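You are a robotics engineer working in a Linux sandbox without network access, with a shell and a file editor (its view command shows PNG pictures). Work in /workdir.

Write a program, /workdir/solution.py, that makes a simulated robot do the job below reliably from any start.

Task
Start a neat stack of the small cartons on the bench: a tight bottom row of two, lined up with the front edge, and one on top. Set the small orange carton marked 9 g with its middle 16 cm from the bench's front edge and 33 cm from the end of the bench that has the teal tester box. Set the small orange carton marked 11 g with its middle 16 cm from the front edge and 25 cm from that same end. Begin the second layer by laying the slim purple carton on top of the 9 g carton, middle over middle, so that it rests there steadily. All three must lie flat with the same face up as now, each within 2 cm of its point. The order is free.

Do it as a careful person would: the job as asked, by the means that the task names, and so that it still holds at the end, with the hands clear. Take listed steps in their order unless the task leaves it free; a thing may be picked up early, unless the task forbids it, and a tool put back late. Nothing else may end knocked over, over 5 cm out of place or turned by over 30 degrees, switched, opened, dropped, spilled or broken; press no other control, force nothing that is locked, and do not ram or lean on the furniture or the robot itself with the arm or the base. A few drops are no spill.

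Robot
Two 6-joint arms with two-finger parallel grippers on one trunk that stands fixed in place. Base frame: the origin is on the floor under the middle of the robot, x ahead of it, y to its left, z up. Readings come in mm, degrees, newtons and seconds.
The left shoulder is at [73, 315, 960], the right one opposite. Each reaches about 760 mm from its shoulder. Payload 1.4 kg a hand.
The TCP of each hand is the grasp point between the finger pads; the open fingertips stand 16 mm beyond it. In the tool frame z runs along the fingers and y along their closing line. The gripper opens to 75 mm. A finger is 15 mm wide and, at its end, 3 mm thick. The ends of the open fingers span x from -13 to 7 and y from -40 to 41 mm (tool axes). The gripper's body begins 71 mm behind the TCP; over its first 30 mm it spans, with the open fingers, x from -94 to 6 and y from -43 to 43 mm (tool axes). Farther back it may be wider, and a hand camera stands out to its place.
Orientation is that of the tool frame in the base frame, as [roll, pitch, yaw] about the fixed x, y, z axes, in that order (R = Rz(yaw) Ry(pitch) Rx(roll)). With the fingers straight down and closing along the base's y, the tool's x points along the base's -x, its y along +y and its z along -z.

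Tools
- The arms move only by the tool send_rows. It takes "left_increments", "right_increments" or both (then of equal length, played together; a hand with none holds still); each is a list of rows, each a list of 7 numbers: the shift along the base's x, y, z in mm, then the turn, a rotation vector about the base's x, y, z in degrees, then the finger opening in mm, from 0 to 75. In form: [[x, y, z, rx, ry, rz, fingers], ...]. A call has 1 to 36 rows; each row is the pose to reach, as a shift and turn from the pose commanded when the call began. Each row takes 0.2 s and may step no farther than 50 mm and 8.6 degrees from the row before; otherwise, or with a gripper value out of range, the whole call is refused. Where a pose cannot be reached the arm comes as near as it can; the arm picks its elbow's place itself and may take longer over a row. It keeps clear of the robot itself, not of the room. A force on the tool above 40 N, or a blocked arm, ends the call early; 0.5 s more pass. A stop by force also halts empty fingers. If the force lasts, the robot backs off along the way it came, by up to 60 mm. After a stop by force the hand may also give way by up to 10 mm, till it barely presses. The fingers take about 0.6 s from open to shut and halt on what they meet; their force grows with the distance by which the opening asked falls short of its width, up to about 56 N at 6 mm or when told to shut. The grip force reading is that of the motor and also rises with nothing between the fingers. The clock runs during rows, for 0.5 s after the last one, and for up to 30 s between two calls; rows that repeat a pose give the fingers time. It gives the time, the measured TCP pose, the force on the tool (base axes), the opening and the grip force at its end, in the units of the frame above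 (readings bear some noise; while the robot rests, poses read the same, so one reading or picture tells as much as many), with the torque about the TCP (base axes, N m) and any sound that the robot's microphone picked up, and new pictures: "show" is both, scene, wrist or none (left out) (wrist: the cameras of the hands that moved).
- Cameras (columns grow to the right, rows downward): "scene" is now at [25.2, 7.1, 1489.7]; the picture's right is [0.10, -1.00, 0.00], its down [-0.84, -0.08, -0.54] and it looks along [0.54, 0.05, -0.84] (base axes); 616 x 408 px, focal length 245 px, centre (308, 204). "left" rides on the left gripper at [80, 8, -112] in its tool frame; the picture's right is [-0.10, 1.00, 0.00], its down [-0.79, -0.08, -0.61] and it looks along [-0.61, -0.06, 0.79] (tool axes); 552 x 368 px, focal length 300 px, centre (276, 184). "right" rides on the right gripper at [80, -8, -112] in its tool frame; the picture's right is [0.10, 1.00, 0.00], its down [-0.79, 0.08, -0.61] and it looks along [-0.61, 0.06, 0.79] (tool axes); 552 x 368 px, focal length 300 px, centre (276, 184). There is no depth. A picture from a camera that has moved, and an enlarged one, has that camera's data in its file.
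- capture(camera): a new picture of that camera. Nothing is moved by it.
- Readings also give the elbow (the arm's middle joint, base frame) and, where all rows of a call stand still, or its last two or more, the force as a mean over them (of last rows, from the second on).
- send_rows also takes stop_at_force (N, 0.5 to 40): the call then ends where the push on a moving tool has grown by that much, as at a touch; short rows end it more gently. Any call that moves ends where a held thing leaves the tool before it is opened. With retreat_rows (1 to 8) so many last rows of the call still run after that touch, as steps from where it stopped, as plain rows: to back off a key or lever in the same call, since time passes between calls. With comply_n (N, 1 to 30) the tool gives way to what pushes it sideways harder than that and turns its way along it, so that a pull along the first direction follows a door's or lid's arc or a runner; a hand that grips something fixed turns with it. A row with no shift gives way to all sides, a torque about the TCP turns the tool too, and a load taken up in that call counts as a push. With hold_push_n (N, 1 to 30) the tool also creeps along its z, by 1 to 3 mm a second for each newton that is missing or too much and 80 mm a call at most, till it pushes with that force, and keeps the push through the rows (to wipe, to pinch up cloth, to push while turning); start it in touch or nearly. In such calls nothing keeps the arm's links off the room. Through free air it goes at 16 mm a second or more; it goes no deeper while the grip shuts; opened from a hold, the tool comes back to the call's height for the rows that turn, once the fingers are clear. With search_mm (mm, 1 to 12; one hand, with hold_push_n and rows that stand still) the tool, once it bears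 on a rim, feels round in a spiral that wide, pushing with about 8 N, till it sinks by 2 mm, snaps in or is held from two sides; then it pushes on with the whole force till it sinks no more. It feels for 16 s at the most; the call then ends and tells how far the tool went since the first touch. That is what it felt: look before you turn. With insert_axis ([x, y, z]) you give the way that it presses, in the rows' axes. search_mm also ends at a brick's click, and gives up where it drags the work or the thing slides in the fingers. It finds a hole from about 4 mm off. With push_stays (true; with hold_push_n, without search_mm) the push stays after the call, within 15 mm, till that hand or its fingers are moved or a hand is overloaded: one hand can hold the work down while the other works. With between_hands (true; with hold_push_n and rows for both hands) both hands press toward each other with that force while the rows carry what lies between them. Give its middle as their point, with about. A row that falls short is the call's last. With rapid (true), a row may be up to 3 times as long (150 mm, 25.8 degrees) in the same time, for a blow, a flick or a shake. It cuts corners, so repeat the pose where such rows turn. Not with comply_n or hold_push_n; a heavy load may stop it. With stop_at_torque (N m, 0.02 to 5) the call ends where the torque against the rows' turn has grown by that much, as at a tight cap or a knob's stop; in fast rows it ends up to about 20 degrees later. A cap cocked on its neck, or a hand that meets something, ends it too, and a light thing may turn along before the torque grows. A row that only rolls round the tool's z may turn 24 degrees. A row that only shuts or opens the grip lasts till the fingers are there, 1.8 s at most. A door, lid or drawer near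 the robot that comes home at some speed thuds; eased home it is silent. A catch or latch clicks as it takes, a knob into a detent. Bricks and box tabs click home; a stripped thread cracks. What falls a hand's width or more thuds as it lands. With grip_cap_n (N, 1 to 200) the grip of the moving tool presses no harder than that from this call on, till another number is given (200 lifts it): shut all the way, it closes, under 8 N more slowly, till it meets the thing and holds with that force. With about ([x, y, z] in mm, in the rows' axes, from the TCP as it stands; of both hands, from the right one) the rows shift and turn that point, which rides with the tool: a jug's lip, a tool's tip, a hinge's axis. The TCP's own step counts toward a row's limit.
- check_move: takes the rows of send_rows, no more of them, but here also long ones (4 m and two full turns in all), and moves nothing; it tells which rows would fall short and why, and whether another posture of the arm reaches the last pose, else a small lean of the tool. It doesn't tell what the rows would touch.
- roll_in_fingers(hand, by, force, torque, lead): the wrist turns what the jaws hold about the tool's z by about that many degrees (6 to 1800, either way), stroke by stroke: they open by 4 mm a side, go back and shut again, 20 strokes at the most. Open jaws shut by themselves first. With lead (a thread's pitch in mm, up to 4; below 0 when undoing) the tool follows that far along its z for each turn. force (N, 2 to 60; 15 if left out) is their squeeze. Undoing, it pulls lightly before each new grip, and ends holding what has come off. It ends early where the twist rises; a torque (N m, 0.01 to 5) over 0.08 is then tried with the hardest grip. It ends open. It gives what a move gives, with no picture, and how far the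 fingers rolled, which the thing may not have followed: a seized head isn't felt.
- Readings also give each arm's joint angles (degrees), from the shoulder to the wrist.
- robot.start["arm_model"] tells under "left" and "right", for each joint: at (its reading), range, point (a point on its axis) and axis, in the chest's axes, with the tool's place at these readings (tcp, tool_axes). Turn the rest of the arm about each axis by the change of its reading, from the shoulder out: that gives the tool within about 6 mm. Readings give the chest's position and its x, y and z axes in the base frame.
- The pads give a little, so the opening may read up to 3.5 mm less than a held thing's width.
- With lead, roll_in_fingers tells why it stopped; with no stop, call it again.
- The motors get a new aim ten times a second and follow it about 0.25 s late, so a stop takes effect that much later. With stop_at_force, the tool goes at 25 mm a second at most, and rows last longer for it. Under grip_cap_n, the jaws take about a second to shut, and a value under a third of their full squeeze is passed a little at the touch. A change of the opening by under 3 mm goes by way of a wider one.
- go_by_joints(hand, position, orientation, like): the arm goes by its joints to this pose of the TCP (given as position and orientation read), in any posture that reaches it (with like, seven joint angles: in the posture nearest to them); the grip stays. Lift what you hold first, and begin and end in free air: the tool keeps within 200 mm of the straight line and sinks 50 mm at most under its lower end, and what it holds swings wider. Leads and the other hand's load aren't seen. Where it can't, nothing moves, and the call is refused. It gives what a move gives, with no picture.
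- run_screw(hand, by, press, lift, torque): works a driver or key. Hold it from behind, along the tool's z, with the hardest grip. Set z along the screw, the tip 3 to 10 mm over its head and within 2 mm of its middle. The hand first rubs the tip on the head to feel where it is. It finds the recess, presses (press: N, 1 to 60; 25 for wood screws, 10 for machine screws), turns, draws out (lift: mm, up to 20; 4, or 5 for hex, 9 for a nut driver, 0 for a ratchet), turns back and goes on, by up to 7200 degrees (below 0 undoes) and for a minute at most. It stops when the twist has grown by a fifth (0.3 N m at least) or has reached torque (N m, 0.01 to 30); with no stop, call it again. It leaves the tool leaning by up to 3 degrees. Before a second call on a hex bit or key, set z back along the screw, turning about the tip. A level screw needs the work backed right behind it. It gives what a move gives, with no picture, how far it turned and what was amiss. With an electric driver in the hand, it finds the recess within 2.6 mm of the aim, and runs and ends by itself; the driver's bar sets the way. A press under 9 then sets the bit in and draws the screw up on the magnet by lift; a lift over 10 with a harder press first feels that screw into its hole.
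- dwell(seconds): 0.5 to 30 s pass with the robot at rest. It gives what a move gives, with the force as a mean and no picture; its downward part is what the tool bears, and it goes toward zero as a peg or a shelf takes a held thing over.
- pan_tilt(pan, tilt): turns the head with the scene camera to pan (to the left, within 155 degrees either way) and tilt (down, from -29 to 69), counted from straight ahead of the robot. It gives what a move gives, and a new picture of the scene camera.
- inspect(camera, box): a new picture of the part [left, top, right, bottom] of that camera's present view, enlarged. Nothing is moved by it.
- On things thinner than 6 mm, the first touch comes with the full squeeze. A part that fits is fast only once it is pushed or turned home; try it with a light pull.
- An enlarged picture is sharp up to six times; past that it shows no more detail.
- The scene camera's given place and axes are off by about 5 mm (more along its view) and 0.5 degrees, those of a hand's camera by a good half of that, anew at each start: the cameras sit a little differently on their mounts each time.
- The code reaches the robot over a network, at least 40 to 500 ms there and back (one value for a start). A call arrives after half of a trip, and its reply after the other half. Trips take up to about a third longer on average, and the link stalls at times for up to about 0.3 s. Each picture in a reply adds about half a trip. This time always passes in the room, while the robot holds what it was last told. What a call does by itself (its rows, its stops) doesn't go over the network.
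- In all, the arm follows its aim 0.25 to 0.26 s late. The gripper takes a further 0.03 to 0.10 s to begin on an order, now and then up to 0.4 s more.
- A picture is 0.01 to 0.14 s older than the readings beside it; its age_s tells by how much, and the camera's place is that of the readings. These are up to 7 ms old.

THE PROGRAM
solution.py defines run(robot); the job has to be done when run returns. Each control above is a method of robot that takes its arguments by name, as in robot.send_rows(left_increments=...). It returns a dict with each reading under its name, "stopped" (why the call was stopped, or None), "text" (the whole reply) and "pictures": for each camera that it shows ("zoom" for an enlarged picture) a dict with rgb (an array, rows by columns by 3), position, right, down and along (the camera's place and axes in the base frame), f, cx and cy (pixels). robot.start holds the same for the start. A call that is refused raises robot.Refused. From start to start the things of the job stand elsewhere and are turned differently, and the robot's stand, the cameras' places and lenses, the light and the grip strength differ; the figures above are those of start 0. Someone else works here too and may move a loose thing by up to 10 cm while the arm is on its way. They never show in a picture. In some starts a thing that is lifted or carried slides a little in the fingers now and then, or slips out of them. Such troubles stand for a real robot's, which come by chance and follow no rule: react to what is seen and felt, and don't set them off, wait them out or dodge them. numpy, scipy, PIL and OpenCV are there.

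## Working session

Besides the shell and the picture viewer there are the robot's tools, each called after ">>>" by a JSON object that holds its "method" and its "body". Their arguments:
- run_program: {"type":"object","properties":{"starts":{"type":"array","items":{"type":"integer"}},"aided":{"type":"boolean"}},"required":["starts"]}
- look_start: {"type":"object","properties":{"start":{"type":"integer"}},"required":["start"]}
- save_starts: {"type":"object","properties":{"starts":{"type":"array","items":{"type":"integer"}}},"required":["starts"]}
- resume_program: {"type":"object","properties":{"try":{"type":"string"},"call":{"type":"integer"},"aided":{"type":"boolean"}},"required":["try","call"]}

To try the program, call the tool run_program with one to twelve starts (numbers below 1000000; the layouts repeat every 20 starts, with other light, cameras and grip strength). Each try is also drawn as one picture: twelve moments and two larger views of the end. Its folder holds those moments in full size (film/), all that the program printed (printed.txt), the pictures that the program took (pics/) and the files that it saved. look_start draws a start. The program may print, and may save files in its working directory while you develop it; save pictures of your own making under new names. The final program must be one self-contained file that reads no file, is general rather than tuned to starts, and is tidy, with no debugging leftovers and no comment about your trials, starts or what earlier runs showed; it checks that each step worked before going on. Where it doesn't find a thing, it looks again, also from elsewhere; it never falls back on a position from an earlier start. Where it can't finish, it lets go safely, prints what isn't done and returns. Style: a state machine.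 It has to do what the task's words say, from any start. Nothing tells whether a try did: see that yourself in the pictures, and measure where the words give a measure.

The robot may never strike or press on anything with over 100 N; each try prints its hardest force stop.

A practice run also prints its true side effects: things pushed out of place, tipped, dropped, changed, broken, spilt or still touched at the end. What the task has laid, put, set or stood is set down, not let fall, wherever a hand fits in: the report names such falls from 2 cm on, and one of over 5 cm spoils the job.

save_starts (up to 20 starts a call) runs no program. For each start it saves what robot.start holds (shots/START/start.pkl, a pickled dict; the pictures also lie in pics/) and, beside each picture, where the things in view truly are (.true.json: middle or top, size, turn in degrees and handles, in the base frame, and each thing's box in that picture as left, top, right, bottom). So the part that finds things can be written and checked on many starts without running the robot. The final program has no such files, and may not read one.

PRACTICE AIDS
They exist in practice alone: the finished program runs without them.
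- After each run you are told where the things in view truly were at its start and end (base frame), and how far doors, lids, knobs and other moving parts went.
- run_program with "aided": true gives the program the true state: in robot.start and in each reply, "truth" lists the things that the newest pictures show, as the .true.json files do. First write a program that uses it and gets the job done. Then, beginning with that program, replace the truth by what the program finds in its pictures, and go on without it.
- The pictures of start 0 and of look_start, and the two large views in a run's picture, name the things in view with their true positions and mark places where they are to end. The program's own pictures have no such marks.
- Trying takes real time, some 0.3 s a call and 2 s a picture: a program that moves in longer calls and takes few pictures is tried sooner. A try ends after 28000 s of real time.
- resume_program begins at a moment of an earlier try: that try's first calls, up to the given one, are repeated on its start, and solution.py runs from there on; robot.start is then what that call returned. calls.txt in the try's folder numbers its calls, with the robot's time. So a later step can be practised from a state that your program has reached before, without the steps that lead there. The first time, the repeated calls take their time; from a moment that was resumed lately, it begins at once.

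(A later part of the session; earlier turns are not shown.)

```bash
cd /workdir/dev; cat p6_job.py; cat wrap.py; cat build.sh
```

```text
# ---------------------------------------------------------------- the job

class State(Enum):
    SURVEY = auto()
    CALIBRATE = auto()
    CHOOSE = auto()
    APPROACH = auto()
    GRASP = auto()
    CARRY = auto()
    SET_DOWN = auto()
    PUT_BACK = auto()
    RELEASE = auto()
    RETREAT = auto()
    FINISH = auto()


# Where to look from, in turn: the head's pan and tilt, and the parked hands' x and y.
VIEWPOINTS = ((0, 55, 170, 510), (-20, 55, 110, 560), (20, 50, 110, 560), (0, 66, 80, 540))
NEAT = (5.0, 3.5)  # off its point and out of line: beyond this a carton is set again, at first
GOOD = (13.0, 10.0)  # beyond this it is not done
MOST_MOVES = 16


class Job:
    """The state machine. Each state's method does its step, checks it and names the next state."""

    def __init__(self, robot):
        self.link = Link(robot)
        self.hands = [Hand(self.link, name) for name in ("left", "right")]
        self.viewpoint = 0
        self.scene = self.layout = self.plan = self.grain = None
        self.in_hand = None  # the held carton's pose in the tool's frame
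        self.pick_error = None
        self.rise, self.calibrated = 0.0, False
        self.fallen = set()  # cartons that slipped out and have not been set down since
        self.moves = 0
        self.set_downs = Counter()

    def run(self):
        state = State.SURVEY
        while state is not State.FINISH:
            state = getattr(self, state.name.lower())()
        self.report()

    # ------------------------------------------------------------ looking and choosing

    def survey(self):
        """Park the hands and find the bench and the cartons, from elsewhere if need be."""
        self.layout = None
        for _ in VIEWPOINTS:
            pan, tilt, x, y = VIEWPOINTS[self.viewpoint]
            for hand in self.hands:
                park = Pose([x, hand.side * y, 1000], pointing_down(hand.side * 30, 0))
                if np.linalg.norm(hand.pose.p - park.p) > 30:
                    hand.move(park, pace=42.0)
            self.scene = self.link.head_view("pan_tilt", pan=pan, tilt=tilt)
            bench = Bench.find(self.scene)
            cartons, self.rise = find_cartons(self.link, self.scene, bench) if bench else ({}, 0.0)
            if len(cartons) == len(COLOURS):
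                self.layout = Layout(bench, cartons, Clutter(self.scene, bench, cartons.values()))
                return State.CHOOSE if self.calibrated else State.CALIBRATE
            self.viewpoint = (self.viewpoint + 1) % len(VIEWPOINTS)
        return State.FINISH

    def calibrate(self):
        """Correct the head camera's height by the cartons' known size, which sets the scale of all measures."""
        self.calibrated = True
        if abs(self.rise) < 3:
            return State.CHOOSE
        self.link.head_rise = -self.rise
        return State.SURVEY

    def is_done(self, name):
        fussy = self.set_downs[name] < 2 and not self.layout.is_covered(name)
        return name not in self.fallen and self.layout.in_place(name, *(NEAT if fussy else GOOD))

    def choose(self):
        """Plan the next move, and note the grain where it ends while the hands are out of the way."""
        wanted = [name for name in COLOURS if not self.is_done(name)]
        if not wanted or self.moves >= MOST_MOVES:
            return State.FINISH
        self.moves += 1
        self.plan = self.layout.next_move(self.hands, wanted)
        if self.plan is None:
            return State.FINISH
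        self.grain = GrainMap(self.link.enlarge(self.scene, self.plan.goal.p, 3), self.plan.goal.p)
        return State.APPROACH

    # ------------------------------------------------------------ picking up

    def sight_target(self, radius):
        """Find the carton in the hand's view and learn the hand's error from it; False if it is not
        where the survey had it, or has a new neighbour."""
        hand, carton = self.plan.hand, self.plan.carton
        view = hand.look()
        score, seen = match_outline(view, np.maximum(view.mask(carton.colour), 0.6 * view.hidden),
                                    carton, radius, range(-12, 13, 3))
        share, seen = fit_edges(view, seen, seen.pose, (30, 30, 10, 4, 4, 20))
        if share < 0.55:
            return False
        correction = carton.pose @ seen.pose.inverse()
        surprise = np.linalg.norm((correction @ hand.pose).p - hand.pose.p)
        hand.believe(correction @ hand.pose)
        view.pose = correction @ view.pose
        return (min(surprise, np.linalg.norm(hand.error[0])) < 24
                and not shows_stranger(view, self.layout, self.layout.cartons.values(), carton.pose.p))

    def approach(self):
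        """Bring the open fingers over the carton, by sight."""
        hand, carton = self.plan.hand, self.plan.carton
        hover = hover_pose(carton.pose @ self.plan.grip)
        hand.opening = self.plan.opening
        if hand.move(hover_pose(hover), hover.moved(8 * UP)) or not self.sight_target(40):
            return State.RETREAT
        if hand.settle(hover, 3.0) or not self.sight_target(15):
            return State.RETREAT
        return State.GRASP

    def grasp(self):
        """Go down round the carton, see that it is between the fingers, and shut them."""
        hand, carton = self.plan.hand, self.plan.carton
        pick = carton.pose @ self.plan.grip
        for _ in range(3):
            hand.move(pick, pace=15.0, stop_at_force=GUARD_FORCE)
            if not self.sight_target(12):
                return State.RETREAT
            miss = np.abs(carton.pose.R.T @ (hand.pose.p - pick.p))
            if np.all(miss < (5, 2.5, 2.5)):
                break
        if np.any(miss > (12, 8, 7)):
            return State.RETREAT
        hand.set_fingers(0.0)
        lying = hand.pose.inverse() @ carton.pose
        across = np.sign(lying.R[1, 1]) * np.array([0.0, 1.0, 0.0])
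        self.in_hand = lying.moved(lying.p * [0, -1, 0], np.degrees(np.cross(lying.R[:, 1], across)))
        self.pick_error = hand.error
        return State.CARRY if hand.holds(carton) else State.RELEASE

    # ------------------------------------------------------------ carrying and setting down

    @property
    def held(self):
        return self.plan.carton.at(self.plan.hand.pose @ self.in_hand)

    def tool_for(self, pose):
        return pose @ self.in_hand.inverse()

    def sight_held(self, view):
        """Measure how the carton sits in the fingers now; it may have slid."""
        share, seen = fit_edges(view, self.held, self.held.pose, (8, 3, 8, 0.01, 4, 0.01))
        if share > 0.45:
            self.in_hand = self.plan.hand.pose.inverse() @ seen.pose

    def carry(self):
        """Lift the carton and bring it, low over the bench, near its goal."""
        plan, hand = self.plan, self.plan.hand
        hand.move(self.tool_for(plan.lifted), pace=10.0)
        if not hand.holds(plan.carton):
            return State.RELEASE
        self.sight_held(hand.look())
        route = [self.tool_for(plan.lifted.towards(plan.arrival, share)) for share in np.linspace(0, 1, 5)]
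        stopped = hand.move(*route, pace=20.0)
        if not hand.holds(plan.carton):
            return State.RELEASE
        return State.PUT_BACK if stopped else State.SET_DOWN

    def sight_place(self):
        """Locate the hand by the grain and the carton in the hand; gives the view, or None without a match."""
        hand = self.plan.hand
        view = hand.look()
        self.sight_held(view)
        match, tool = self.grain.locate(view, hand.pose)
        if match < 0.45:
            return None
        hand.believe(tool)
        return view

    def place_is_ready(self, view):
        """Whether the goal is as the survey had it: nothing new there, and what is to bear the carton unmoved."""
        others = self.layout.others(self.plan.carton.name)
        if shows_stranger(view, self.layout, [self.held, *others], self.plan.goal.p):
            return False
        paint_hull(view.hidden, view.project(self.held.points()))
        view.hidden = cv2.dilate(view.hidden, square(5))
        for base in others:
            if base.covers(self.plan.goal.p):
                face = np.zeros_like(view.hidden)
                paint_hull(face, view.project(base.points()[1::2]))
                face = (face > 0) & (view.hidden == 0)
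                if face.sum() > 200 and view.mask(base.colour)[face].mean() < 0.5:
                    return False
        return True

    def lower(self, goal):
        """Lower the held carton until the hand feels it bear on what is under the goal."""
        hand = self.plan.hand
        hand.move(self.tool_for(goal), pace=6.0, stop_at_force=GUARD_FORCE)
        for depth in (7, 12, 17):
            if not hand.holds(self.plan.carton):
                break
            pressed = self.tool_for(goal.moved(-depth * UP))
            if hand.move(pressed, pace=6.0, stop_at_force=GUARD_FORCE) or hand.pose.p[2] - pressed.p[2] > 4.5:
                break

    def set_down(self):
        """Line the carton up over its goal by sight, and lower it."""
        plan, hand = self.plan, self.plan.hand
        goal = plan.goal
        view = self.sight_place()
        if view and not self.place_is_ready(view):
            return State.PUT_BACK
        if view is None and np.linalg.norm(goal.p - plan.carton.pose.p) > 60:
            goal = Pose([*plan.arrival.p[:2], goal.p[2]], goal.R)
        over = goal.moved(8 * UP)
        if hand.holds(plan.carton):
            hand.move(self.tool_for(Pose([*goal.p[:2], plan.arrival.p[2]], goal.R)), self.tool_for(over), pace=8.0)
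        for attempt in range(3):
            if attempt:
                hand.move(hand.pose.moved(8 * UP), pace=6.0)
            self.sight_place()
            if not hand.holds(plan.carton):
                return State.RELEASE
            hand.settle(self.tool_for(over), 1.5)
            self.lower(goal)
            if not hand.holds(plan.carton):
                return State.RELEASE
            self.sight_place()
            shift, rotation = self.held.pose.to(goal)
            if np.linalg.norm(shift[:2]) < 3 and abs(rotation[2]) < 2 and shift[2] > -6:
                break
        self.set_downs[plan.carton.name] += 1
        self.fallen.discard(plan.carton.name)
        return State.RELEASE

    def put_back(self):
        """The way or the goal is not free: return the carton to where it came from."""
        plan, hand = self.plan, self.plan.hand
        hand.move(*(self.tool_for(plan.arrival.towards(plan.lifted, share)) for share in np.linspace(0, 1, 5)), pace=20.0)
        hand.error = self.pick_error
        if hand.holds(plan.carton):
            hand.settle(self.tool_for(plan.carton.pose.moved(10 * UP)), 2.0, stop_at_force=GUARD_FORCE)
            self.lower(plan.carton.pose)
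        return State.RELEASE

    def release(self):
        """Ease off and open the fingers a little; if the carton has slipped out, leave them as they are."""
        hand, carton = self.plan.hand, self.plan.carton
        if hand.holds(carton):
            hand.move(hand.pose.moved(0.7 * UP))
        else:
            self.fallen.add(carton.name)
        hand.set_fingers(min(max(hand.width, carton.size[1]) + 14, FULLY_OPEN) if hand.width > 10 else hand.width)
        self.in_hand = None
        return State.RETREAT

    def retreat(self):
        """Rise clear of the cartons."""
        hand = self.plan.hand
        clear = hand.pose.moved(30 * UP)
        hand.move(clear, hover_pose(clear), pace=15.0)
        hand.opening = FULLY_OPEN
        return State.SURVEY

    def report(self):
        if self.layout is None:
            print("Not done: the bench and the three cartons could not all be found.")
            return
        undone = [name for name in COLOURS if not self.layout.in_place(name, *GOOD)]
        print("Not done: not in place:", ", ".join(undone) + ".") if undone else print("Done.")


def run(robot):
    Job(robot).run()


# ======== practice logging (not part of the final program)
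import pickle as _pk
_LOG=[];_TXT=open('trace.txt','w');np.set_printoptions(precision=1,suppress=True,linewidth=220)
def _p(*a): print(*a,file=_TXT);_TXT.flush()
_call=Link.call
def _lcall(self,control,**k):
    o=_call(self,control,**k);_LOG.append((control,k,o))
    if control=='send_rows':
        h='left' if 'left_increments' in k else 'right';r=k[h+'_increments']
        _p(f"    [{len(_LOG)}] t{o['t']} {h[0]} n{len(r)} d{np.array(r[-1])} -> p{np.array(o[h+'_position'])} F{np.array(o[h+'_wrist_force'])} w{o[h+'_gripper_width']} g{o[h+'_gripper_force']}",('STOP '+str(o['stopped'])) if o['stopped'] else '',[l for l in o['text'].split('\n') if 'reach' in l or 'sound' in l or 'hear' in l] or '')
    return o
Link.call=_lcall
_mv=Hand.move
def _move(self,*g,**k):
    s=_mv(self,*g,**k);_p('        miss',np.r_[g[-1].to(self.pose)]);return s
Hand.move=_move
_fe=fit_edges
_CTX=[];_ST=['']
def fit_edges(v,c,pr,sp,*a):
    q,k=_fe(v,c,pr,sp,*a)
    _CTX.append(dict(n=len(_LOG),state=_ST[0],cam=(v.pose.p,v.pose.R),colour=c.colour,name=c.name,start=(c.pose.p,c.pose.R),fit=(k.pose.p,k.pose.R),q=q,spread=sp))
    _p(f'      [{len(_LOG)}] fit {c.colour} q{q:.2f} d{np.r_[c.pose.to(k.pose)]} at{k.pose.p} yaw{k.pose.yaw:.1f} tilt{k.pose.tilt:.1f}',*[f"TRUE {t['centre']} {t['yaw']} {t.get('tilt')}" for t in (_LOG[-1][2].get('truth') or []) if c.name and t['name'][:2]=={NINE:'9 ',ELEVEN:'11',PURPLE:'12'}[c.name]]);return q,k
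_loc=GrainMap.locate
def _locate(self,v,t):
    m,tt=_loc(self,v,t);_p(f'      grain {m:.2f} d{np.r_[t.to(tt)]}');return m,tt
GrainMap.locate=_locate
_ss=shows_stranger
def shows_stranger(*a):
    r=_ss(*a)
    if r:_p('      STRANGER')
    return r
def _wrap(name):
    f=getattr(Job,name)
    def g(self):
        _p('==',name,f'[{len(_LOG)}]');_ST[0]=name;r=f(self)
        if name=='survey' and self.layout:
            _p('    rise %.1f'%self.rise)
            for n,c in self.layout.cartons.items():_p('   ',n,c.pose.p,'yaw %.1f tilt %.1f'%(c.pose.yaw,c.pose.tilt),'off',c.pose.p-self.layout.goal(n).p)
        if name=='choose' and r is State.APPROACH:
            p=self.plan;_p(f"    plan {p.carton.name} {p.hand.name} c{p.cost:.1f} lean{np.degrees(np.arccos(-p.grip.R[2,2])):.0f} s{p.grip.place(FINGERTIP)[0]:.0f} o{p.opening} h{p.lifted.p[2]-811:.0f} goal{p.goal.p} {p.goal.yaw:.0f}")
        if name in('grasp','set_down','carry'):
            _p('    error',np.r_[self.plan.hand.error],'held',*( (self.held.pose.p,'yaw %.1f tilt %.1f'%(self.held.pose.yaw,self.held.pose.tilt)) if self.in_hand is not None else ()))
            for t in (self.link.readings.get('truth') or []):
                if t['name'][:2]=={NINE:'9 ',ELEVEN:'11',PURPLE:'12'}[self.plan.carton.name]:_p('    TRUE',t['centre'],t['yaw'],t.get('tilt'))
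        return r
    setattr(Job,name,g)
for _s in State:
    if hasattr(Job,_s.name.lower()):_wrap(_s.name.lower())
_run=run
def run(robot):
    try:_run(robot)
    finally:_pk.dump([('start',{},robot.start)]+_LOG,open('log.pkl','wb'));_pk.dump(_CTX,open('ctx.pkl','wb'))
#!/bin/sh
cd /workdir/dev; cat p[0-9]_*.py > ../solution.py; [ "$1" = dev ] && cat wrap.py >> ../solution.py; python3 -m py_compile ../solution.py && wc -l ../solution.py
```

```bash
cd /workdir/dev; ./build.sh dev; cat seq.py tr.py pics.py ed.py lib.py; ls ../runs | tail -30
```

```text
1313 ../solution.py
import sys,re,glob
for d in sys.argv[1:]:
    out=[]
    for l in open(d+'/trace.txt'):
        m=re.match(r'== (\w+) \[(\d+)\]',l)
        if m: out.append({'survey':'| S','choose':'','approach':'a','grasp':'g','carry':'c','set_down':'d','release':'r','retreat':'','put_back':'PUTBACK'}.get(m.group(1),m.group(1).upper())+(m.group(2) if m.group(1) in('survey',) else ''))
        m=re.match(r'\s+plan (\S+) .*?(left|right) c(\S+) lean(\d+) s(\S+)',l)
        if m: out.append(f'{m.group(1)}{m.group(2)[0].upper()}{m.group(4)}')
        if 'STRANGER' in l: out.append('STRANGER')
        if 'STOP' in l: out.append('STOP')
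        if 'out of reach' in l: out.append('OOR')
    print(d.split('/')[-1],' '.join(o for o in out if o))
import sys,re
d,a,b=sys.argv[1],int(sys.argv[2]),int(sys.argv[3]);n=0;L=open(f'/workdir/runs/{d}/trace.txt').read().split('\n')
for i,l in enumerate(L):
    m=re.search(r'\[(\d+)\]',l)
    if m:n=int(m.group(1))
    if not a<=n<=b or l.strip().startswith('miss'):continue
    m=re.match(r'\s+\[(\d+)\] t\S+ (\w) n(\d+) d\[(.*?)\] -> p\[(.*?)\] F\[(.*?)\] w(\S+) g(\S+)(.*)',l)
    if m:
        f=lambda s,k=3:' '.join('%.0f'%float(x) for x in s.split()[:k])
        ms=re.search(r'miss \[(.*)\]',L[i+1])
        l=f"[{m[1]}] d({f(m[4],6)}) z{float(m[5].split()[2]):.0f} Fz{float(m[6].split()[2]):.0f} w{m[7]}"+(f" miss({f(ms[1])})" if ms else '')+m[9][:60].rstrip()
    print(re.sub(r'\s+',' ',l).replace('[ ','[')[:150])
import sys,pickle,numpy as np
from mont import mont
# usage: pics.py cols width run:n run:n ...
ims=[];C={}
for a in sys.argv[3:]:
    r,n=a.split(':')
    if r not in C: C[r]=pickle.load(open(f'/workdir/runs/{r}/log.pkl','rb'))
    ims.append(np.ascontiguousarray(list(C[r][int(n)][2]['pictures'].values())[0]['rgb'][...,::-1]))
mont(ims,int(sys.argv[1]),'/tmp/m.png',int(sys.argv[2]))
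def sub(f,a,b):
    s=open(f).read();assert s.count(a)==1,(f,a,s.count(a));open(f,'w').write(s.replace(a,b))
def between(f,a,b,new):
    s=open(f).read();assert s.count(a)==1,(f,a,s.count(a));i=s.index(a);j=s.index(b,i) if b else len(s);open(f,'w').write(s[:i]+new+s[j:])
import os,pickle,glob
_d=os.path.dirname(os.path.abspath(__file__))
DBG={}
exec(''.join(open(f).read() for f in sorted(glob.glob(_d+'/p[0-9]_*.py'))))
np.set_printoptions(precision=1,suppress=True,linewidth=220)
def rd(o,h): return Pose(o[h+'_position'],Rotation.from_euler('xyz',o[h+'_orientation'],degrees=True).as_matrix())
002_start0
003_start1
003_start13
003_start14
003_start17
003_start3
003_start5
003_start7
003_start8
004_start0
005_start0
005_start1
005_start2
005_start3
005_start4
005_start5
005_start6
005_start7
006_start1
006_start10
006_start11
006_start12
006_start13
006_start14
006_start8
006_start9
```

>>> {"method": "run_program", "body": {"starts": [9,15,16,17,18,19], "aided": true}}

```text
start 9: the program ran to its end; ended at 152 s after 91 calls; force stops 0; side effects: none; picture: runs/007_start9/film.png
truly, at the start (base frame, mm): 9 g roller box middle [452.0, 140.0, 811.0], turned 180.0 degrees; bench top top [700.0, 500.0, 800.0], turned 180.0 degrees; 11 g roller box middle [435.0, -224.0, 811.0], turned 180.0 degrees; 12 mm spark plug box middle [568.0, -132.0, 811.0], turned 180.0 degrees; sundries drawer middle [493.0, 18.0, 679.0], slid to 0.0 (shut 0.0, open 330.0); plugs drawer middle [493.0, 500.0, 679.0], slid to 0.0 (shut 0.0, open 330.0); indicator bulb middle [700.0, -130.0, 832.0], turned 180.0 degrees; indicator bulb middle [700.0, -95.0, 832.0], turned 180.0 degrees; bulb rack middle [700.0, -148.0, 812.0], turned 180.0 degrees
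truly, at the end (base frame, mm): 9 g roller box middle [460.0, 25.0, 811.0], turned 89.0 degrees; bench top top [700.0, 500.0, 800.0], turned 180.0 degrees; 11 g roller box middle [458.0, -50.0, 811.0], turned -90.0 degrees; 12 mm spark plug box middle [460.0, 26.0, 833.0], turned -90.0 degrees
truly, parts that move: sundries drawer slides from 0 (shut) to 330 (open) mm: 0 at the start, 0 to 0 on the way, 0 at the end; plugs drawer slides from 0 (shut) to 330 (open) mm: 0 at the start, 0 to 0 on the way, 0 at the end; tester power switch turns from -12 (shut) to 12 (open) degrees: -12 at the start, -12 to -12 on the way, -12 at the end; test button slides from 0 (shut) to 4 (open) mm: -0 at the start, -0 to -0 on the way, -0 at the end
Done.

start 15: the program ran to its end; ended at 184 s after 88 calls; force stops 0; side effects: none; picture: runs/007_start15/film.png
truly, at the start (base frame, mm): 9 g roller box middle [432.0, 318.0, 811.0], turned -180.0 degrees; bench top top [700.0, 500.0, 800.0], turned -180.0 degrees; 11 g roller box middle [443.0, -123.0, 811.0], turned -180.0 degrees; 12 mm spark plug box middle [574.0, -19.0, 811.0], turned -180.0 degrees; sundries drawer middle [493.0, 19.0, 679.0], slid to 0.0 (shut 0.0, open 330.0); plugs drawer middle [493.0, 500.0, 679.0], slid to 0.0 (shut 0.0, open 330.0)
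truly, at the end (base frame, mm): 9 g roller box middle [459.0, 27.0, 811.0], turned 89.0 degrees; bench top top [700.0, 500.0, 800.0], turned -180.0 degrees; 11 g roller box middle [458.0, -50.0, 811.0], turned -90.0 degrees; 12 mm spark plug box middle [457.0, 27.0, 833.0], turned -90.0 degrees; plugs drawer middle [493.0, 500.0, 679.0], slid to 0.0 (shut 0.0, open 330.0)
truly, parts that move: sundries drawer slides from 0 (shut) to 330 (open) mm: 0 at the start, 0 to 0 on the way, 0 at the end; plugs drawer slides from 0 (shut) to 330 (open) mm: 0 at the start, 0 to 0 on the way, 0 at the end; test button slides from 0 (shut) to 4 (open) mm: -0 at the start, -0 to -0 on the way, -0 at the end
Done.

start 16: the program ran to its end; ended at 567 s after 306 calls; force stops 0; side effects: none; picture: runs/007_start16/film.png
truly, at the start (base frame, mm): 9 g roller box middle [503.0, 242.0, 811.0], turned -180.0 degrees; bench top top [750.0, 550.0, 800.0], turned -180.0 degrees; 11 g roller box middle [529.0, -82.0, 811.0], turned -180.0 degrees; 12 mm spark plug box middle [608.0, 2.0, 811.0], turned -180.0 degrees; sundries drawer middle [543.0, 69.0, 679.0], slid to 0.0 (shut 0.0, open 330.0); plugs drawer middle [543.0, 550.0, 679.0], slid to 0.0 (shut 0.0, open 330.0)
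truly, at the end (base frame, mm): 9 g roller box middle [509.0, 73.0, 811.0], turned 89.0 degrees; bench top top [750.0, 550.0, 800.0], turned -180.0 degrees; 11 g roller box middle [511.0, -4.0, 811.0], turned -90.0 degrees; 12 mm spark plug box middle [513.0, 73.0, 833.0], turned 90.0 degrees
truly, parts that move: sundries drawer slides from 0 (shut) to 330 (open) mm: 0 at the start, 0 to 0 on the way, 0 at the end; plugs drawer slides from 0 (shut) to 330 (open) mm: 0 at the start, 0 to 0 on the way, 0 at the end; tester power switch turns from -12 (shut) to 12 (open) degrees: -12 at the start, -12 to -12 on the way, -12 at the end; test button slides from 0 (shut) to 4 (open) mm: -0 at the start, -0 to -0 on the way, -0 at the end
Done.

start 17: the program ran to its end; ended at 409 s after 272 calls; force stops 0; side effects: none; picture: runs/007_start17/film.png
truly, at the start (base frame, mm): 9 g roller box middle [436.0, 42.0, 811.0], turned 180.0 degrees; bench top top [700.0, 450.0, 800.0], turned 180.0 degrees; 11 g roller box middle [416.0, -298.0, 811.0], turned 180.0 degrees; 12 mm spark plug box middle [469.0, -234.0, 811.0], turned 180.0 degrees; plugs drawer middle [493.0, 450.0, 679.0], slid to 0.0 (shut 0.0, open 330.0); sundries drawer middle [493.0, -32.0, 679.0], slid to 0.0 (shut 0.0, open 330.0); 743 drive belt pack middle [712.0, 461.0, 811.0], turned -83.0 degrees
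truly, at the end (base frame, mm): 9 g roller box middle [459.0, -24.0, 811.0], turned -90.0 degrees; bench top top [700.0, 450.0, 800.0], turned 180.0 degrees; 11 g roller box middle [460.0, -100.0, 811.0], turned -90.0 degrees; 12 mm spark plug box middle [460.0, -23.0, 833.0], turned -91.0 degrees
truly, parts that move: plugs drawer slides from 0 (shut) to 330 (open) mm: 0 at the start, 0 to 0 on the way, 0 at the end; sundries drawer slides from 0 (shut) to 330 (open) mm: 0 at the start, 0 to 0 on the way, 0 at the end
Done.

start 18: the program ran to its end; ended at 158 s after 97 calls; force stops 0; side effects: none; picture: runs/007_start18/film.png
truly, at the start (base frame, mm): 9 g roller box middle [374.0, 161.0, 811.0], turned 180.0 degrees; bench top top [650.0, 450.0, 800.0], turned 180.0 degrees; 11 g roller box middle [355.0, -170.0, 811.0], turned 180.0 degrees; 12 mm spark plug box middle [509.0, -104.0, 811.0], turned 180.0 degrees; plugs drawer middle [443.0, 450.0, 679.0], slid to 0.0 (shut 0.0, open 330.0); sundries drawer middle [443.0, -32.0, 679.0], slid to 0.0 (shut 0.0, open 330.0); indicator bulb middle [650.0, -148.0, 832.0], turned 180.0 degrees; blackened bulb middle [650.0, -183.0, 832.0], turned 180.0 degrees; indicator bulb middle [650.0, -113.0, 832.0], turned 180.0 degrees; bulb rack middle [650.0, -167.0, 812.0], turned 180.0 degrees; 743 drive belt pack middle [662.0, 461.0, 811.0], turned -83.0 degrees; 815 drive belt pack middle [648.0, 610.0, 811.0], turned -94.0 degrees
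truly, at the end (base frame, mm): 9 g roller box middle [410.0, -21.0, 811.0], turned 90.0 degrees; bench top top [650.0, 450.0, 800.0], turned 180.0 degrees; 11 g roller box middle [405.0, -97.0, 811.0], turned -90.0 degrees; 12 mm spark plug box middle [407.0, -20.0, 833.0], turned -89.0 degrees; plugs drawer middle [443.0, 450.0, 679.0], slid to 0.0 (shut 0.0, open 330.0)
truly, parts that move: plugs drawer slides from 0 (shut) to 330 (open) mm: 0 at the start, 0 to 0 on the way, 0 at the end; sundries drawer slides from 0 (shut) to 330 (open) mm: 0 at the start, 0 to 0 on the way, 0 at the end
Done.

start 19: the program ran to its end; ended at 159 s after 89 calls; force stops 0; side effects: none; picture: runs/007_start19/film.png
truly, at the start (base frame, mm): 9 g roller box middle [456.0, 176.0, 811.0], turned 180.0 degrees; bench top top [700.0, 500.0, 800.0], turned 180.0 degrees; 11 g roller box middle [462.0, -132.0, 811.0], turned 180.0 degrees; 12 mm spark plug box middle [566.0, -62.0, 811.0], turned 180.0 degrees; sundries drawer middle [493.0, 18.0, 679.0], slid to 0.0 (shut 0.0, open 330.0); plugs drawer middle [493.0, 500.0, 679.0], slid to 0.0 (shut 0.0, open 330.0); blackened bulb middle [700.0, -126.0, 832.0], turned 180.0 degrees; indicator bulb middle [700.0, -91.0, 832.0], turned 180.0 degrees; indicator bulb middle [700.0, -56.0, 832.0], turned 180.0 degrees; bulb rack middle [700.0, -109.0, 812.0], turned 180.0 degrees
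truly, at the end (base frame, mm): 9 g roller box middle [457.0, 28.0, 811.0], turned 89.0 degrees; bench top top [700.0, 500.0, 800.0], turned 180.0 degrees; 11 g roller box middle [457.0, -49.0, 811.0], turned -90.0 degrees; 12 mm spark plug box middle [456.0, 27.0, 833.0], turned -90.0 degrees
truly, parts that move: sundries drawer slides from 0 (shut) to 330 (open) mm: 0 at the start, 0 to 0 on the way, 0 at the end; plugs drawer slides from 0 (shut) to 330 (open) mm: 0 at the start, 0 to 0 on the way, 0 at the end; tester power switch turns from -12 (shut) to 12 (open) degrees: -12 at the start, -12 to -12 on the way, -12 at the end
Done.
```

```bash
cd /workdir/dev; python3 seq.py ../runs/007_start*
```

```text
007_start15 | S0 CALIBRATE 11R20 a g c d r | S28 9L20 a g c d r | S55 purpleR35 a g c d r | S83
007_start16 | S0 CALIBRATE | S6 9L20 a | S17 9L20 a g c d r | S44 11R30 a g c d r | S74 11L35 a g | S87 11L35 a g c d r | S121 purpleL40 a g | S136 purpleL45 a g | S149 purpleL45 a g | S162 purpleL45 a g | S178 purpleL45 a g | S192 purpleL45 a g c d r | S222 purpleL25 a g c d PUTBACK r | S248 purpleL25 a g c d PUTBACK r | S273 purpleL25 a g c d r | S301
007_start17 | S0 CALIBRATE | S6 9R20 a g c d r | S30 11R20 a g c d r | S56 purpleR20 a g c d r | S93 purpleR20 a g c d r | S123 11R20 a g c d r | S150 9L20 a g c STOP r | S166 9L20 a g | S179 9L20 a g | S194 9L20 a g c d r | S224 purpleR20 a g c STOP r | S242 purpleR20 a g c d r | S267
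007_start18 | S0 CALIBRATE | S6 11R20 a g c d r | S32 9L20 a g c d r | S61 purpleR20 a g c d r | S92
007_start19 | S0 CALIBRATE 11R20 a g c d r | S29 9L20 a g c d r | S58 purpleR30 a g c d r | S84
007_start9 | S0 CALIBRATE | S6 11R20 a g c d r | S32 9L20 a g c d r | S59 purpleR25 a g c d r | S86
```

```bash
cd /workdir/dev; python3 tr.py 007_start16 44 136
```

```text
[44] d(5 16 106 -1 -2 0) z909 Fz-2 w63.6 miss(2 1 2)
== survey [44]
[45] d(-338 419 84 6 26 119) z1005 Fz-2 w74.8 miss(-1 0 2)
 [47] fit orange q0.98 d[-0.2 0.9 0.7 0. 0. 2.7] at[522.9 -81. 811.7] yaw-0.3 tilt0.0
 [48] fit orange q0.97 d[2.1 -0.7 -3.3 -0. 0. 1.6] at[505.8 76.2 807.7] yaw88.6 tilt0.0
 [49] fit purple q0.98 d[1.9 -1.1 -1.7 0. -0. 2.5] at[604.7 2.8 809.8] yaw-0.5 tilt0.0
 rise -1.3
 11 g carton [523.5 -81.1 811. ] yaw -0.3 tilt 0.0 off [19.1 -79.5 0. ]
 9 g carton [503.6 75.8 811. ] yaw 88.6 tilt 0.0 off [-1.1 -2.6 0. ]
 purple carton [603.3 2.8 811.5] yaw -0.5 tilt 0.0 off [99.7 -73. -22. ]
== choose [49]
 plan 11 g carton right c0.8 lean30 s0 o75.0 h25 goal[504.4 -1.6 811. ] 90
== approach [50]
[51] d(329 430 -122 -8 -29 29) z885 Fz1 w75.1 miss(-2 2 -0)
 [52] fit orange q0.92 d[6.8 -0.4 -3.4 0.6 1.1 0.8] at[528.3 -87.4 807.6] yaw-2.4 tilt1.2 TRUE [529.0, -82.0, 811.0] -180.0 0
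[53] d(9 -8 -10 1 1 -3) z869 Fz-0 w75.1 miss(-2 -3 -5)
[54] d(-1 3 2 0 0 0) z872 Fz-1 w75.1 miss(-0 -0 -2)
 [55] fit orange q0.92 d[-1.2 0.3 0.7 0.3 0.2 0.2] at[523.2 -79.7 811.7] yaw-0.1 tilt0.4 TRUE [529.0, -82.0, 811.0] -180.0 0
== grasp [55]
[56] d(27 3 -51 1 -1 0) z823 Fz1 w75.1 miss(4 2 2)
 [57] fit orange q0.98 d[-3.2 -1.4 2.4 -0.2 0.8 -3.2] at[522.3 -80.4 813.4] yaw-0.5 tilt0.8 TRUE [529.0, -82.0, 811.0] -180.0 0
[58] d(-8 -1 9 -0 1 -1) z822 Fz-3 w75.1 miss(-1 0 -1)
 [59] fit orange q0.99 d[0.4 0.4 0.5 0.2 -0.3 0.1] at[523.9 -80.7 811.5] yaw-0.1 tilt0.3 TRUE [529.0, -82.0, 811.0] -180.0 0
[60] d(0 0 0 0 -0 0) z822 Fz-1 w49.6
 error [-6. 4. -0.9 -0.9 -1.8 2.1] held [523.5 -81.9 811. ] yaw -0.4 tilt 0.1
 TRUE [529.0, -82.0, 811.0] 180.0 0
== carry [60]
[61] d(3 3 30 0 -1 0) z844 Fz-2 w49.6 miss(-2 0 -3)
 [62] fit orange q0.99 d[-1.4 0.2 0.4 0. 0.5 -0. ] at[520.3 -80.3 833.6] yaw-0.2 tilt1.0 TRUE [527.0, -82.0, 833.0] -180.0 1
[63] d(-20 62 -15 2 -2 90) z846 Fz-2 w49.6 miss(-0 -2 -0)
 error [-6. 4. -0.9 -0.9 -1.8 2.1] held [504. -19.8 835.6] yaw 89.7 tilt 0.6
 TRUE [511.0, -18.0, 833.0] -90.0 1
== set_down [63]
 [64] fit orange q0.84 d[-1. -0.2 3. 5.1 -0. -0. ] at[503. -19.9 838.6] yaw89.7 tilt4.6 TRUE [511.0, -18.0, 833.0] -90.0 1
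 grain 0.82 d[3.4 2.1 -2. 1. -1.6 -0.5]
[65] d(0 15 -9 -6 0 0) z833 Fz-1 w49.6 miss(0 0 4)
 [66] fit orange q0.68 d[-0. 0.1 -2.1 -3. -0. -0. ] at[504.7 -1.2 820.8] yaw90.0 tilt3.1 TRUE [509.0, -2.0, 818.0] -89.0 5
 grain 0.77 d[-0.4 0.1 -1.5 0.1 0.3 0.2]
[67] d(1 -3 4 3 0 -1) z828 Fz-1 w49.6 miss(-1 -1 -4)
[68] d(1 2 5 0 -1 0) z831 Fz-2 w49.6 miss(0 -1 -1)
[69] d(-3 -0 -16 -0 1 0) z826 Fz-2 w49.6 miss(-0 1 2)
[70] d(-2 -4 -18 -1 1 -0) z825 Fz4 w49.6 miss(-0 1 8)
 [71] fit orange q0.95 d[-0. 0.4 0. 0.5 -0. 0. ] at[503.9 0.1 811.9] yaw89.9 tilt1.1 TRUE [509.0, 0.0, 812.0] -90.0 1
 grain 0.77 d[0.2 0.9 1.4 0. -0.2 -0. ]
 error [-2.8 7.1 -3.1 0.3 -3.3 1.8] held [504.1 1.1 813.2] yaw 89.9 tilt 1.2
 TRUE [509.0, 0.0, 812.0] -90.0 1
== release [71]
[72] d(1 1 5 0 -0 0) z825 Fz4 w49.6 miss(0 0 -1)
[73] d(0 0 0 0 -0 -0) z825 Fz1 w63.6
== retreat [73]
[74] d(1 -19 102 1 -1 0) z907 Fz-1 w63.6 miss(-0 0 -2)
== survey [74]
[75] d(-339 -489 88 -22 32 -117) z1004 Fz-2 w74.6 miss(-1 -1 1)
 [77] fit orange q0.89 d[0.9 1. -4.1 -0. 0. -4.2] at[506.4 76.4 806.9] yaw-91.2 tilt0.0
 [78] fit orange q0.89 d[-8.7 2.4 12.1 0. -0. -3.1] at[496. 4.1 823.1] yaw-90.1 tilt0.0
 [79] fit purple q0.98 d[2.8 -0.5 -1.8 0. -0. -3.5] at[604.8 2.8 809.7] yaw-0.5 tilt0.0
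 rise 4.0
 9 g carton [503.6 75.9 811. ] yaw -91.2 tilt 0.0 off [-1.1 -2.3 0. ]
 11 g carton [504.4 4.2 811. ] yaw -90.1 tilt 0.0 off [0. 6. 0.]
 purple carton [603.3 2.8 811.5] yaw -0.5 tilt 0.0 off [99.7 -73.1 -22. ]
== choose [79]
 plan 11 g carton left c1.4 lean35 s-8 o75.0 h38 goal[504.4 -1.8 811. ] -90
== approach [80]
[81] d(334 -472 -125 -17 -38 -116) z886 Fz2 w74.8 miss(3 0 2)
 [82] fit orange q0.63 d[1.4 3.6 1.3 -1.3 -0.6 0.6] at[505.8 1.8 812.3] yaw-89.4 tilt1.4 TRUE [509.0, 1.0, 811.0] -90.0 0
[83] d(-0 -5 7 -3 -2 0) z875 Fz0 w74.8 miss(0 -0 -3)
 [84] fit orange q0.61 d[1.5 3.2 1.9 0.1 -0.1 -0.2] at[504.9 4.4 812.9] yaw-90.3 tilt0.2 TRUE [509.0, 1.0, 811.0] -90.0 0
== grasp [84]
[85] d(-2 -22 -66 2 1 0) z825 Fz1 w74.8 miss(-2 0 -2)
 [86] fit orange q0.49 d[-1. 0.2 1. 0.4 -0.1 -2.8] at[503.4 4.3 812. ] yaw-89.9 tilt0.5 TRUE [509.0, 1.0, 811.0] -90.0 0
 error [-5.4 18. -4.6 2.5 4. 2.3] held
 TRUE [509.0, 1.0, 811.0] -90.0 0
== retreat [86]
[87] d(4 27 100 -1 -2 -0) z907 Fz-3 w74.8 miss(1 -0 1)
== survey [87]
[88] d(-336 472 86 15 42 116) z1003 Fz-0 w74.8 miss(3 -0 -2)
 [90] fit orange q0.89 d[0.6 1.1 -4.2 -0. 0. -4.2] at[506.5 76.4 806.8] yaw-91.2 tilt0.0
 [91] fit orange q0.88 d[-8.8 2.5 12.1 0. -0. -3.1] at[496.1 4.1 823.1] yaw-90.1 tilt0.0
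 [92] fit purple q0.98 d[1.9 -0.8 -1.7 0. -0. 2.5] at[604.7 2.8 809.8] yaw-0.5 tilt0.0
 rise 3.9
 9 g carton [503.6 75.9 811. ] yaw -91.2 tilt 0.0 off [-1.1 -2.5 0. ]
 11 g carton [504.4 4.2 811. ] yaw -90.1 tilt 0.0 off [0. 5.7 0. ]
 purple carton [603.3 2.8 811.5] yaw -0.5 tilt 0.0 off [99.7 -73.1 -22. ]
== choose [92]
 plan 11 g carton left c1.3 lean35 s0 o75.0 h38 goal[504.4 -1.6 811. ] -90
== approach [93]
[94] d(334 -479 -125 -15 -40 -116) z886 Fz1 w74.8 miss(0 -0 -1)
 [95] fit orange q0.63 d[-0.5 -3.8 -0.9 0.2 0.1 -3.1] at[503.9 4.4 810.1] yaw-90.2 tilt0.2 TRUE [509.0, 1.0, 811.0] -90.0 0
[96] d(-1 -0 -10 -0 0 -1) z876 Fz2 w74.8 miss(1 -0 -3)
 [97] fit orange q0.62 d[1.1 -1.4 0. -0.1 -0. -0. ] at[504.5 3.7 811. ] yaw-90.1 tilt0.1 TRUE [509.0, 1.0, 811.0] -90.0 0
== grasp [97]
[98] d(-2 -25 -52 0 0 0) z827 Fz2 w74.8 miss(-1 2 1)
 [99] fit orange q0.56 d[-0.8 4.1 1.9 1.1 0. 0.3] at[503.6 2.2 812.9] yaw-89.8 tilt1.1 TRUE [509.0, 1.0, 811.0] -90.0 0
[100] d(0 0 0 -0 0 0) z824 Fz-1 w49.5
 error [-4.4 20.5 -5.9 1.3 3.9 2.2] held [504.1 4.2 811. ] yaw -90.2 tilt 0.1
 TRUE [508.0, 1.0, 811.0] -90.0 0
== carry [100]
[101] d(4 -2 56 -1 -2 0) z860 Fz-3 w49.5 miss(-1 1 -2)
 [102] fit orange q0.93 d[-0.5 2.8 0.8 0.2 -0. -0. ] at[502.6 7.8 847.5] yaw-90.2 tilt0.6 TRUE [507.0, 1.0, 846.0] -90.0 1
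[103] d(-1 -23 -15 1 1 0) z860 Fz-2 w49.5 miss(-0 2 -2)
 error [-4.4 20.5 -5.9 1.3 3.9 2.2] held [504.2 -15.2 847. ] yaw -89.8 tilt 0.5
 TRUE [509.0, -21.0, 846.0] -89.0 1
== set_down [103]
 [104] fit orange q0.88 d[0.3 0. -0.3 -0.1 0. 0. ] at[504.5 -15.2 846.7] yaw-89.8 tilt0.4 TRUE [509.0, -21.0, 846.0] -89.0 1
 grain 0.92 d[-0. -3.3 -0.8 0.4 -0. 0.2]
[105] d(-1 22 -33 -1 0 -1) z828 Fz1 w49.5 miss(1 1 -4)
 [106] fit orange q0.38 d[0.8 2.4 0.5 -0.7 -0. 0. ] at[505.8 2. 815. ] yaw-90.0 tilt0.4 TRUE [508.0, -6.0, 815.0] -90.0 1
 grain 0.82 d[-1.5 -2.1 0.7 -0.1 0. -0.1]
[107] d(2 1 14 -0 -1 -0) z828 Fz-2 w49.5 miss(-3 1 -4)
[108] d(3 -1 4 -0 -1 0) z830 Fz-2 w49.5 miss(-1 -0 -2)
[109] d(-3 2 -25 1 2 -0) z825 Fz2 w49.5 miss(-0 -0 1)
[110] d(0 0 -9 0 -0 -0) z824 Fz4 w49.5 miss(-0 0 7)
 [111] fit orange q0.51 d[0.1 -4.7 -0.7 -0.3 0. -0. ] at[504.1 -6.1 810. ] yaw-90.2 tilt0.5 TRUE [508.0, -5.0, 811.0] -90.0 0
 grain 0.76 d[0.3 0.1 0.6 0. 0. 0. ]
[112] d(5 -3 36 -1 -2 -0) z831 Fz-1 w49.5 miss(2 1 -1)
 [113] fit orange q0.48 d[-0.2 4.4 0.3 -0.8 0. -0. ] at[506.3 -0.9 818. ] yaw-90.4 tilt1.1 TRUE [510.0, -4.0, 816.0] -90.0 0
 grain 0.83 d[-0.8 -0.2 -1.8 -0.1 0.1 -0.1]
[114] d(-2 -2 -3 2 0 1) z836 Fz-1 w49.5 miss(2 2 2)
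[115] d(-5 -0 -12 0 2 -1) z834 Fz0 w49.5 miss(-0 -0 0)
[116] d(-0 2 -11 -0 0 0) z825 Fz2 w49.5 miss(-0 -1 -1)
[117] d(2 1 -6 0 -0 0) z824 Fz4 w49.5 miss(1 -1 5)
 [118] fit orange q0.50 d[0.5 -1.7 0.4 1.2 -0. 0. ] at[505.5 -4.2 809.8] yaw-90.2 tilt0.9 TRUE [511.0, -4.0, 811.0] -90.0 1
 grain 0.79 d[1.4 1.9 1.6 0.1 -0.1 0.2]
 error [-4.9 16.9 -5.6 1.6 3.9 2.4] held [507. -2.3 811.4] yaw -90.0 tilt 0.9
 TRUE [511.0, -4.0, 811.0] -90.0 1
== release [118]
[119] d(1 -0 4 -0 -0 -0) z825 Fz2 w49.5 miss(0 -1 0)
[120] d(0 0 0 0 0 0) z823 Fz1 w63.6
== retreat [120]
[121] d(4 25 101 -1 -1 0) z907 Fz-2 w63.6 miss(1 0 2)
== survey [121]
[122] d(-340 483 89 14 41 116) z1004 Fz-3 w74.7 miss(0 -2 -2)
 [124] fit orange q0.96 d[-6.2 -0.6 8. -0. -0. -3. ] at[501. -1. 819.] yaw90.0 tilt0.0
 [125] fit orange q0.97 d[3.4 0.3 -4.6 -0. 0. -4.3] at[506.7 76.4 806.4] yaw-91.3 tilt0.0
 [126] fit purple q0.99 d[2.9 -0.6 -1.7 0. -0. 2.5] at[604.7 2.8 809.8] yaw-0.5 tilt0.0
 rise 1.7
 11 g carton [506.6 -1. 811. ] yaw 90.0 tilt 0.0 off [2.2 0.6 0. ]
 9 g carton [503.6 75.9 811. ] yaw -91.3 tilt 0.0 off [-1. -2.5 0. ]
 purple carton [603.3 2.8 811.5] yaw -0.5 tilt 0.0 off [99.7 -73.1 -22. ]
== choose [126]
 plan purple carton left c4.4 lean40 s-11 o49.0 h38 goal[503.6 75.9 833.5] -90
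== approach [127]
[128] d(397 -507 -123 10 -41 -27) z887 Fz-0 w48.6 miss(4 5 2)
 [129] fit purple q0.95 d[-1.1 2.2 1. 2.4 0.5 0.6] at[608.2 13. 812.5] yaw0.0 tilt2.5 TRUE [608.0, 2.0, 811.0] -180.0 0
[130] d(-0 3 -9 3 1 1) z879 Fz-1 w48.6 miss(2 -0 1)
 [131] fit purple q0.96 d[-2.5 1. -0.3 0.3 0.2 2.8] at[601.8 0.8 811.2] yaw-0.7 tilt0.3 TRUE [608.0, 2.0, 811.0] -180.0 0
== grasp [131]
[132] d(30 -2 -49 -0 -0 -0) z832 Fz-0 w48.6 miss(5 -2 2)
 [133] fit purple q0.55 d[-2.4 -8.8 2.9 -0.9 -0. -12. ] at[600.9 6. 814.4] yaw-0.5 tilt0.9 TRUE [608.0, 2.0, 811.0] -180.0 0
[134] d(-4 4 15 -2 -0 0) z831 Fz-1 w48.6 miss(0 0 -1)
 [135] fit purple q0.26 d[-9.4 -3.2 4.3 0.3 1.3 -6.5] at[587.9 9.6 815.8] yaw5.0 tilt1.3 TRUE [608.0, 2.0, 811.0] -180.0 0
 error [-6.9 8.9 -9.8 -0.2 3.1 2. ] held
 TRUE [608.0, 2.0, 811.0] -180.0 0
== retreat [135]
[136] d(-33 1 78 0 0 0) z911 Fz-1 w48.6 miss(2 1 0)
== survey [136]
```

```bash
cd /workdir/dev; cat hv.py; cat mont.py; cat t19.py
```

```text
from lib import *
from mont import mont
import inspect as _i
# hand views with their context
def cases(pat):
    for path in sorted(glob.glob('../runs/'+pat)):
        L=pickle.load(open(path+'/log.pkl','rb'));C=pickle.load(open(path+'/ctx.pkl','rb'));last={}
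        for c in C:
            if c['state'] in('approach','grasp','carry','set_down'): last[c['n']]=c
        for n,c in last.items():
            ctl,kw,o=L[n];h=kw['camera'];pic=o['pictures'][h]
            rdg=next(x[2] for x in L[n::-1] if h+'_position' in x[2])
            tr=[t for t in o.get('truth') or [] if t['name'][:2]=={NINE:'9 ',ELEVEN:'11',PURPLE:'12'}[c['name']]]
            yield dict(c,run=path.split('/')[-1],pic=pic,read=rd(rdg,h),w=rdg[h+'_gripper_width'],truth=tr[0] if tr else None)
def view(c):
    v=View(c['pic']);mount=c['read'].inverse()@v.pose;v.pose=Pose(*c['cam']);tool=v.pose@mount.inverse();hide_gripper(v,tool,c['w']);return v,tool
src=_i.getsource if 0 else None
code=open('p2_vision.py').read();a=code.index('def fit_edges');b=code.index('\n\n\n',a)
exec(code[a:b].replace('def fit_edges','def fit_dbg').replace('    return share,','    DBG.update(locals())\n    return share,'))
def draw(c,v,k,Z=3):
    im=cv2.resize(np.ascontiguousarray(c['pic']['rgb'][...,::-1]),None,fx=Z,fy=Z,interpolation=cv2.INTER_CUBIC);D=DBG
    ok=D.get('hits');ok=ok if ok is not None else D['usable']&(np.abs(D['misses'])<max(1.2,.8*D['scale']))
    for p,f,o,u,g in zip(D['pixels'],D['found'],D['open_view'],D['usable'],ok):
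        cv2.circle(im,tuple(int(x) for x in (p+.5)*Z),2,(255,0,0) if not o else (0,255,0) if g else (0,255,255) if u else (0,0,255),-1)
    m=((v.project(k.pose.p)+.5)*Z).astype(int);x=int(np.clip(m[0]-270,0,552*Z-540));y=int(np.clip(m[1]-280,0,368*Z-540))
    im=im[y:y+540,x:x+540].copy();cv2.putText(im,f"{c['run']}:{c['n']} {c['state']} q{D['share']:.2f}",(5,20),0,.6,(255,255,255),2);return im
import sys,cv2,numpy as np
def mont(ims,cols,out,w=None):
    ims=[cv2.imread(i) if isinstance(i,str) else i for i in ims]
    W=w or max(i.shape[1] for i in ims)
    ims=[cv2.resize(i,(W,int(round(i.shape[0]*W/i.shape[1]))),interpolation=cv2.INTER_AREA if i.shape[1]>W else cv2.INTER_CUBIC) for i in ims]
    H=max(i.shape[0] for i in ims);rows=-(-len(ims)//cols)
    M=np.zeros((rows*H,cols*W,3),np.uint8)
    for k,i in enumerate(ims): M[k//cols*H:k//cols*H+i.shape[0],k%cols*W:(k%cols+1)*W]=i
    cv2.imwrite(out,M)
if __name__=='__main__':
    mont(sys.argv[4:],int(sys.argv[2]),sys.argv[1],int(sys.argv[3]))
from hv import *
import sys
if not os.path.exists('/tmp/cases.pkl'):
    pickle.dump([dict(c,read=(c['read'].p,c['read'].R)) for c in cases('00[56]_start*') if not(c['run']=='006_start9' and c['n']>45) and c['q']>0.15 and (c['run'],c['n'])!=('006_start14',43)],open('/tmp/cases.pkl','wb'))
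CS=[dict(c,read=Pose(*c['read'])) for c in pickle.load(open('/tmp/cases.pkl','rb'))]
rng=np.random.default_rng(0);R=[];prev=None
for c in CS:
    v,tool=view(c);held=c['state'] in('carry','set_down')
    k=Carton(c['colour'],Pose(*c['start']));q,f=fit_edges(v,k,k.pose,c['spread'])
    d=rng.normal(size=3);d*=6/np.linalg.norm(d);d[1]*=.5;s=f.pose@Pose(d,turn([0,rng.normal()*3,0]));q2,f2=fit_edges(v,f.at(s),s,c['spread'])
    d=rng.normal(size=3);d*=22/np.linalg.norm(d);s=f.pose@Pose(d,np.eye(3));q3,f3=fit_edges(v,f.at(s),s,c['spread'])
    wrong=np.linalg.norm(f3.pose.p-f.pose.p)>6
    rel=tool.inverse()@f.pose;ch=np.r_[prev.to(rel)] if c['state']=='set_down' else np.zeros(6);prev=rel
    t=c['truth'];tilt=abs(f.pose.tilt-t['tilt']) if t and c['state']=='set_down' and t['centre'][2]<836 else np.nan
    R.append((c,q,np.linalg.norm(f2.pose.p-f.pose.p),q3 if wrong else 0,np.linalg.norm(ch[:3]),np.linalg.norm(ch[3:]),tilt))
for col in('orange','purple'):
    for st in('approach','grasp','carry','set_down'):
        A=np.array([r[1:] for r in R if r[0]['colour']==col and r[0]['state']==st])
        print(col,st[:5],len(A),'q',np.round(np.percentile(A[:,0],(0,5,50)),2).tolist(),'conv>2mm',(A[:,1]>2).sum(),'>4',(A[:,1]>4).sum(),'wrong q',np.round(np.percentile(A[:,2],(90,100)),2).tolist(),*(('step mm',np.percentile(A[:,3],(50,90,100)),'deg',np.percentile(A[:,4],(50,90,100)),'tilt %.2f'%np.nanmean(A[:,5])) if st=='set_down' else ()))
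if len(sys.argv)>1:
    R.sort(key=(lambda r:r[1]) if sys.argv[1]=='q' else (lambda r:-r[int(sys.argv[1])]));ims=[];seen=set()
    for c,*_ in R:
        if (c['run'],c['colour']) in seen: continue
        seen.add((c['run'],c['colour']))
        v,tool=view(c);k=Carton(c['colour'],Pose(*c['start']));q,f=fit_dbg(v,k,k.pose,c['spread']);ims.append(draw(c,v,f))
        if len(ims)==8:break
    mont(ims,4,'/tmp/m.png',400)
```

```bash
cd /workdir/dev; python3 pics.py 3 520 007_start16:78 007_start16:82 007_start16:86 007_start16:106 007_start16:111 007_start16:131 007_start16:133 007_start16:135 007_start16:220
```

```text
Traceback (most recent call last):
  File "/workdir/dev/pics.py", line 8, in <module>
    ims.append(np.ascontiguousarray(list(C[r][int(n)][2]['pictures'].values())[0]['rgb'][...,::-1]))
                                    ~~~~~~~~~~~~~~~~~~~~~~~~~~~~~~~~~~~~~~~~~~^^^
IndexError: list index out of range
```

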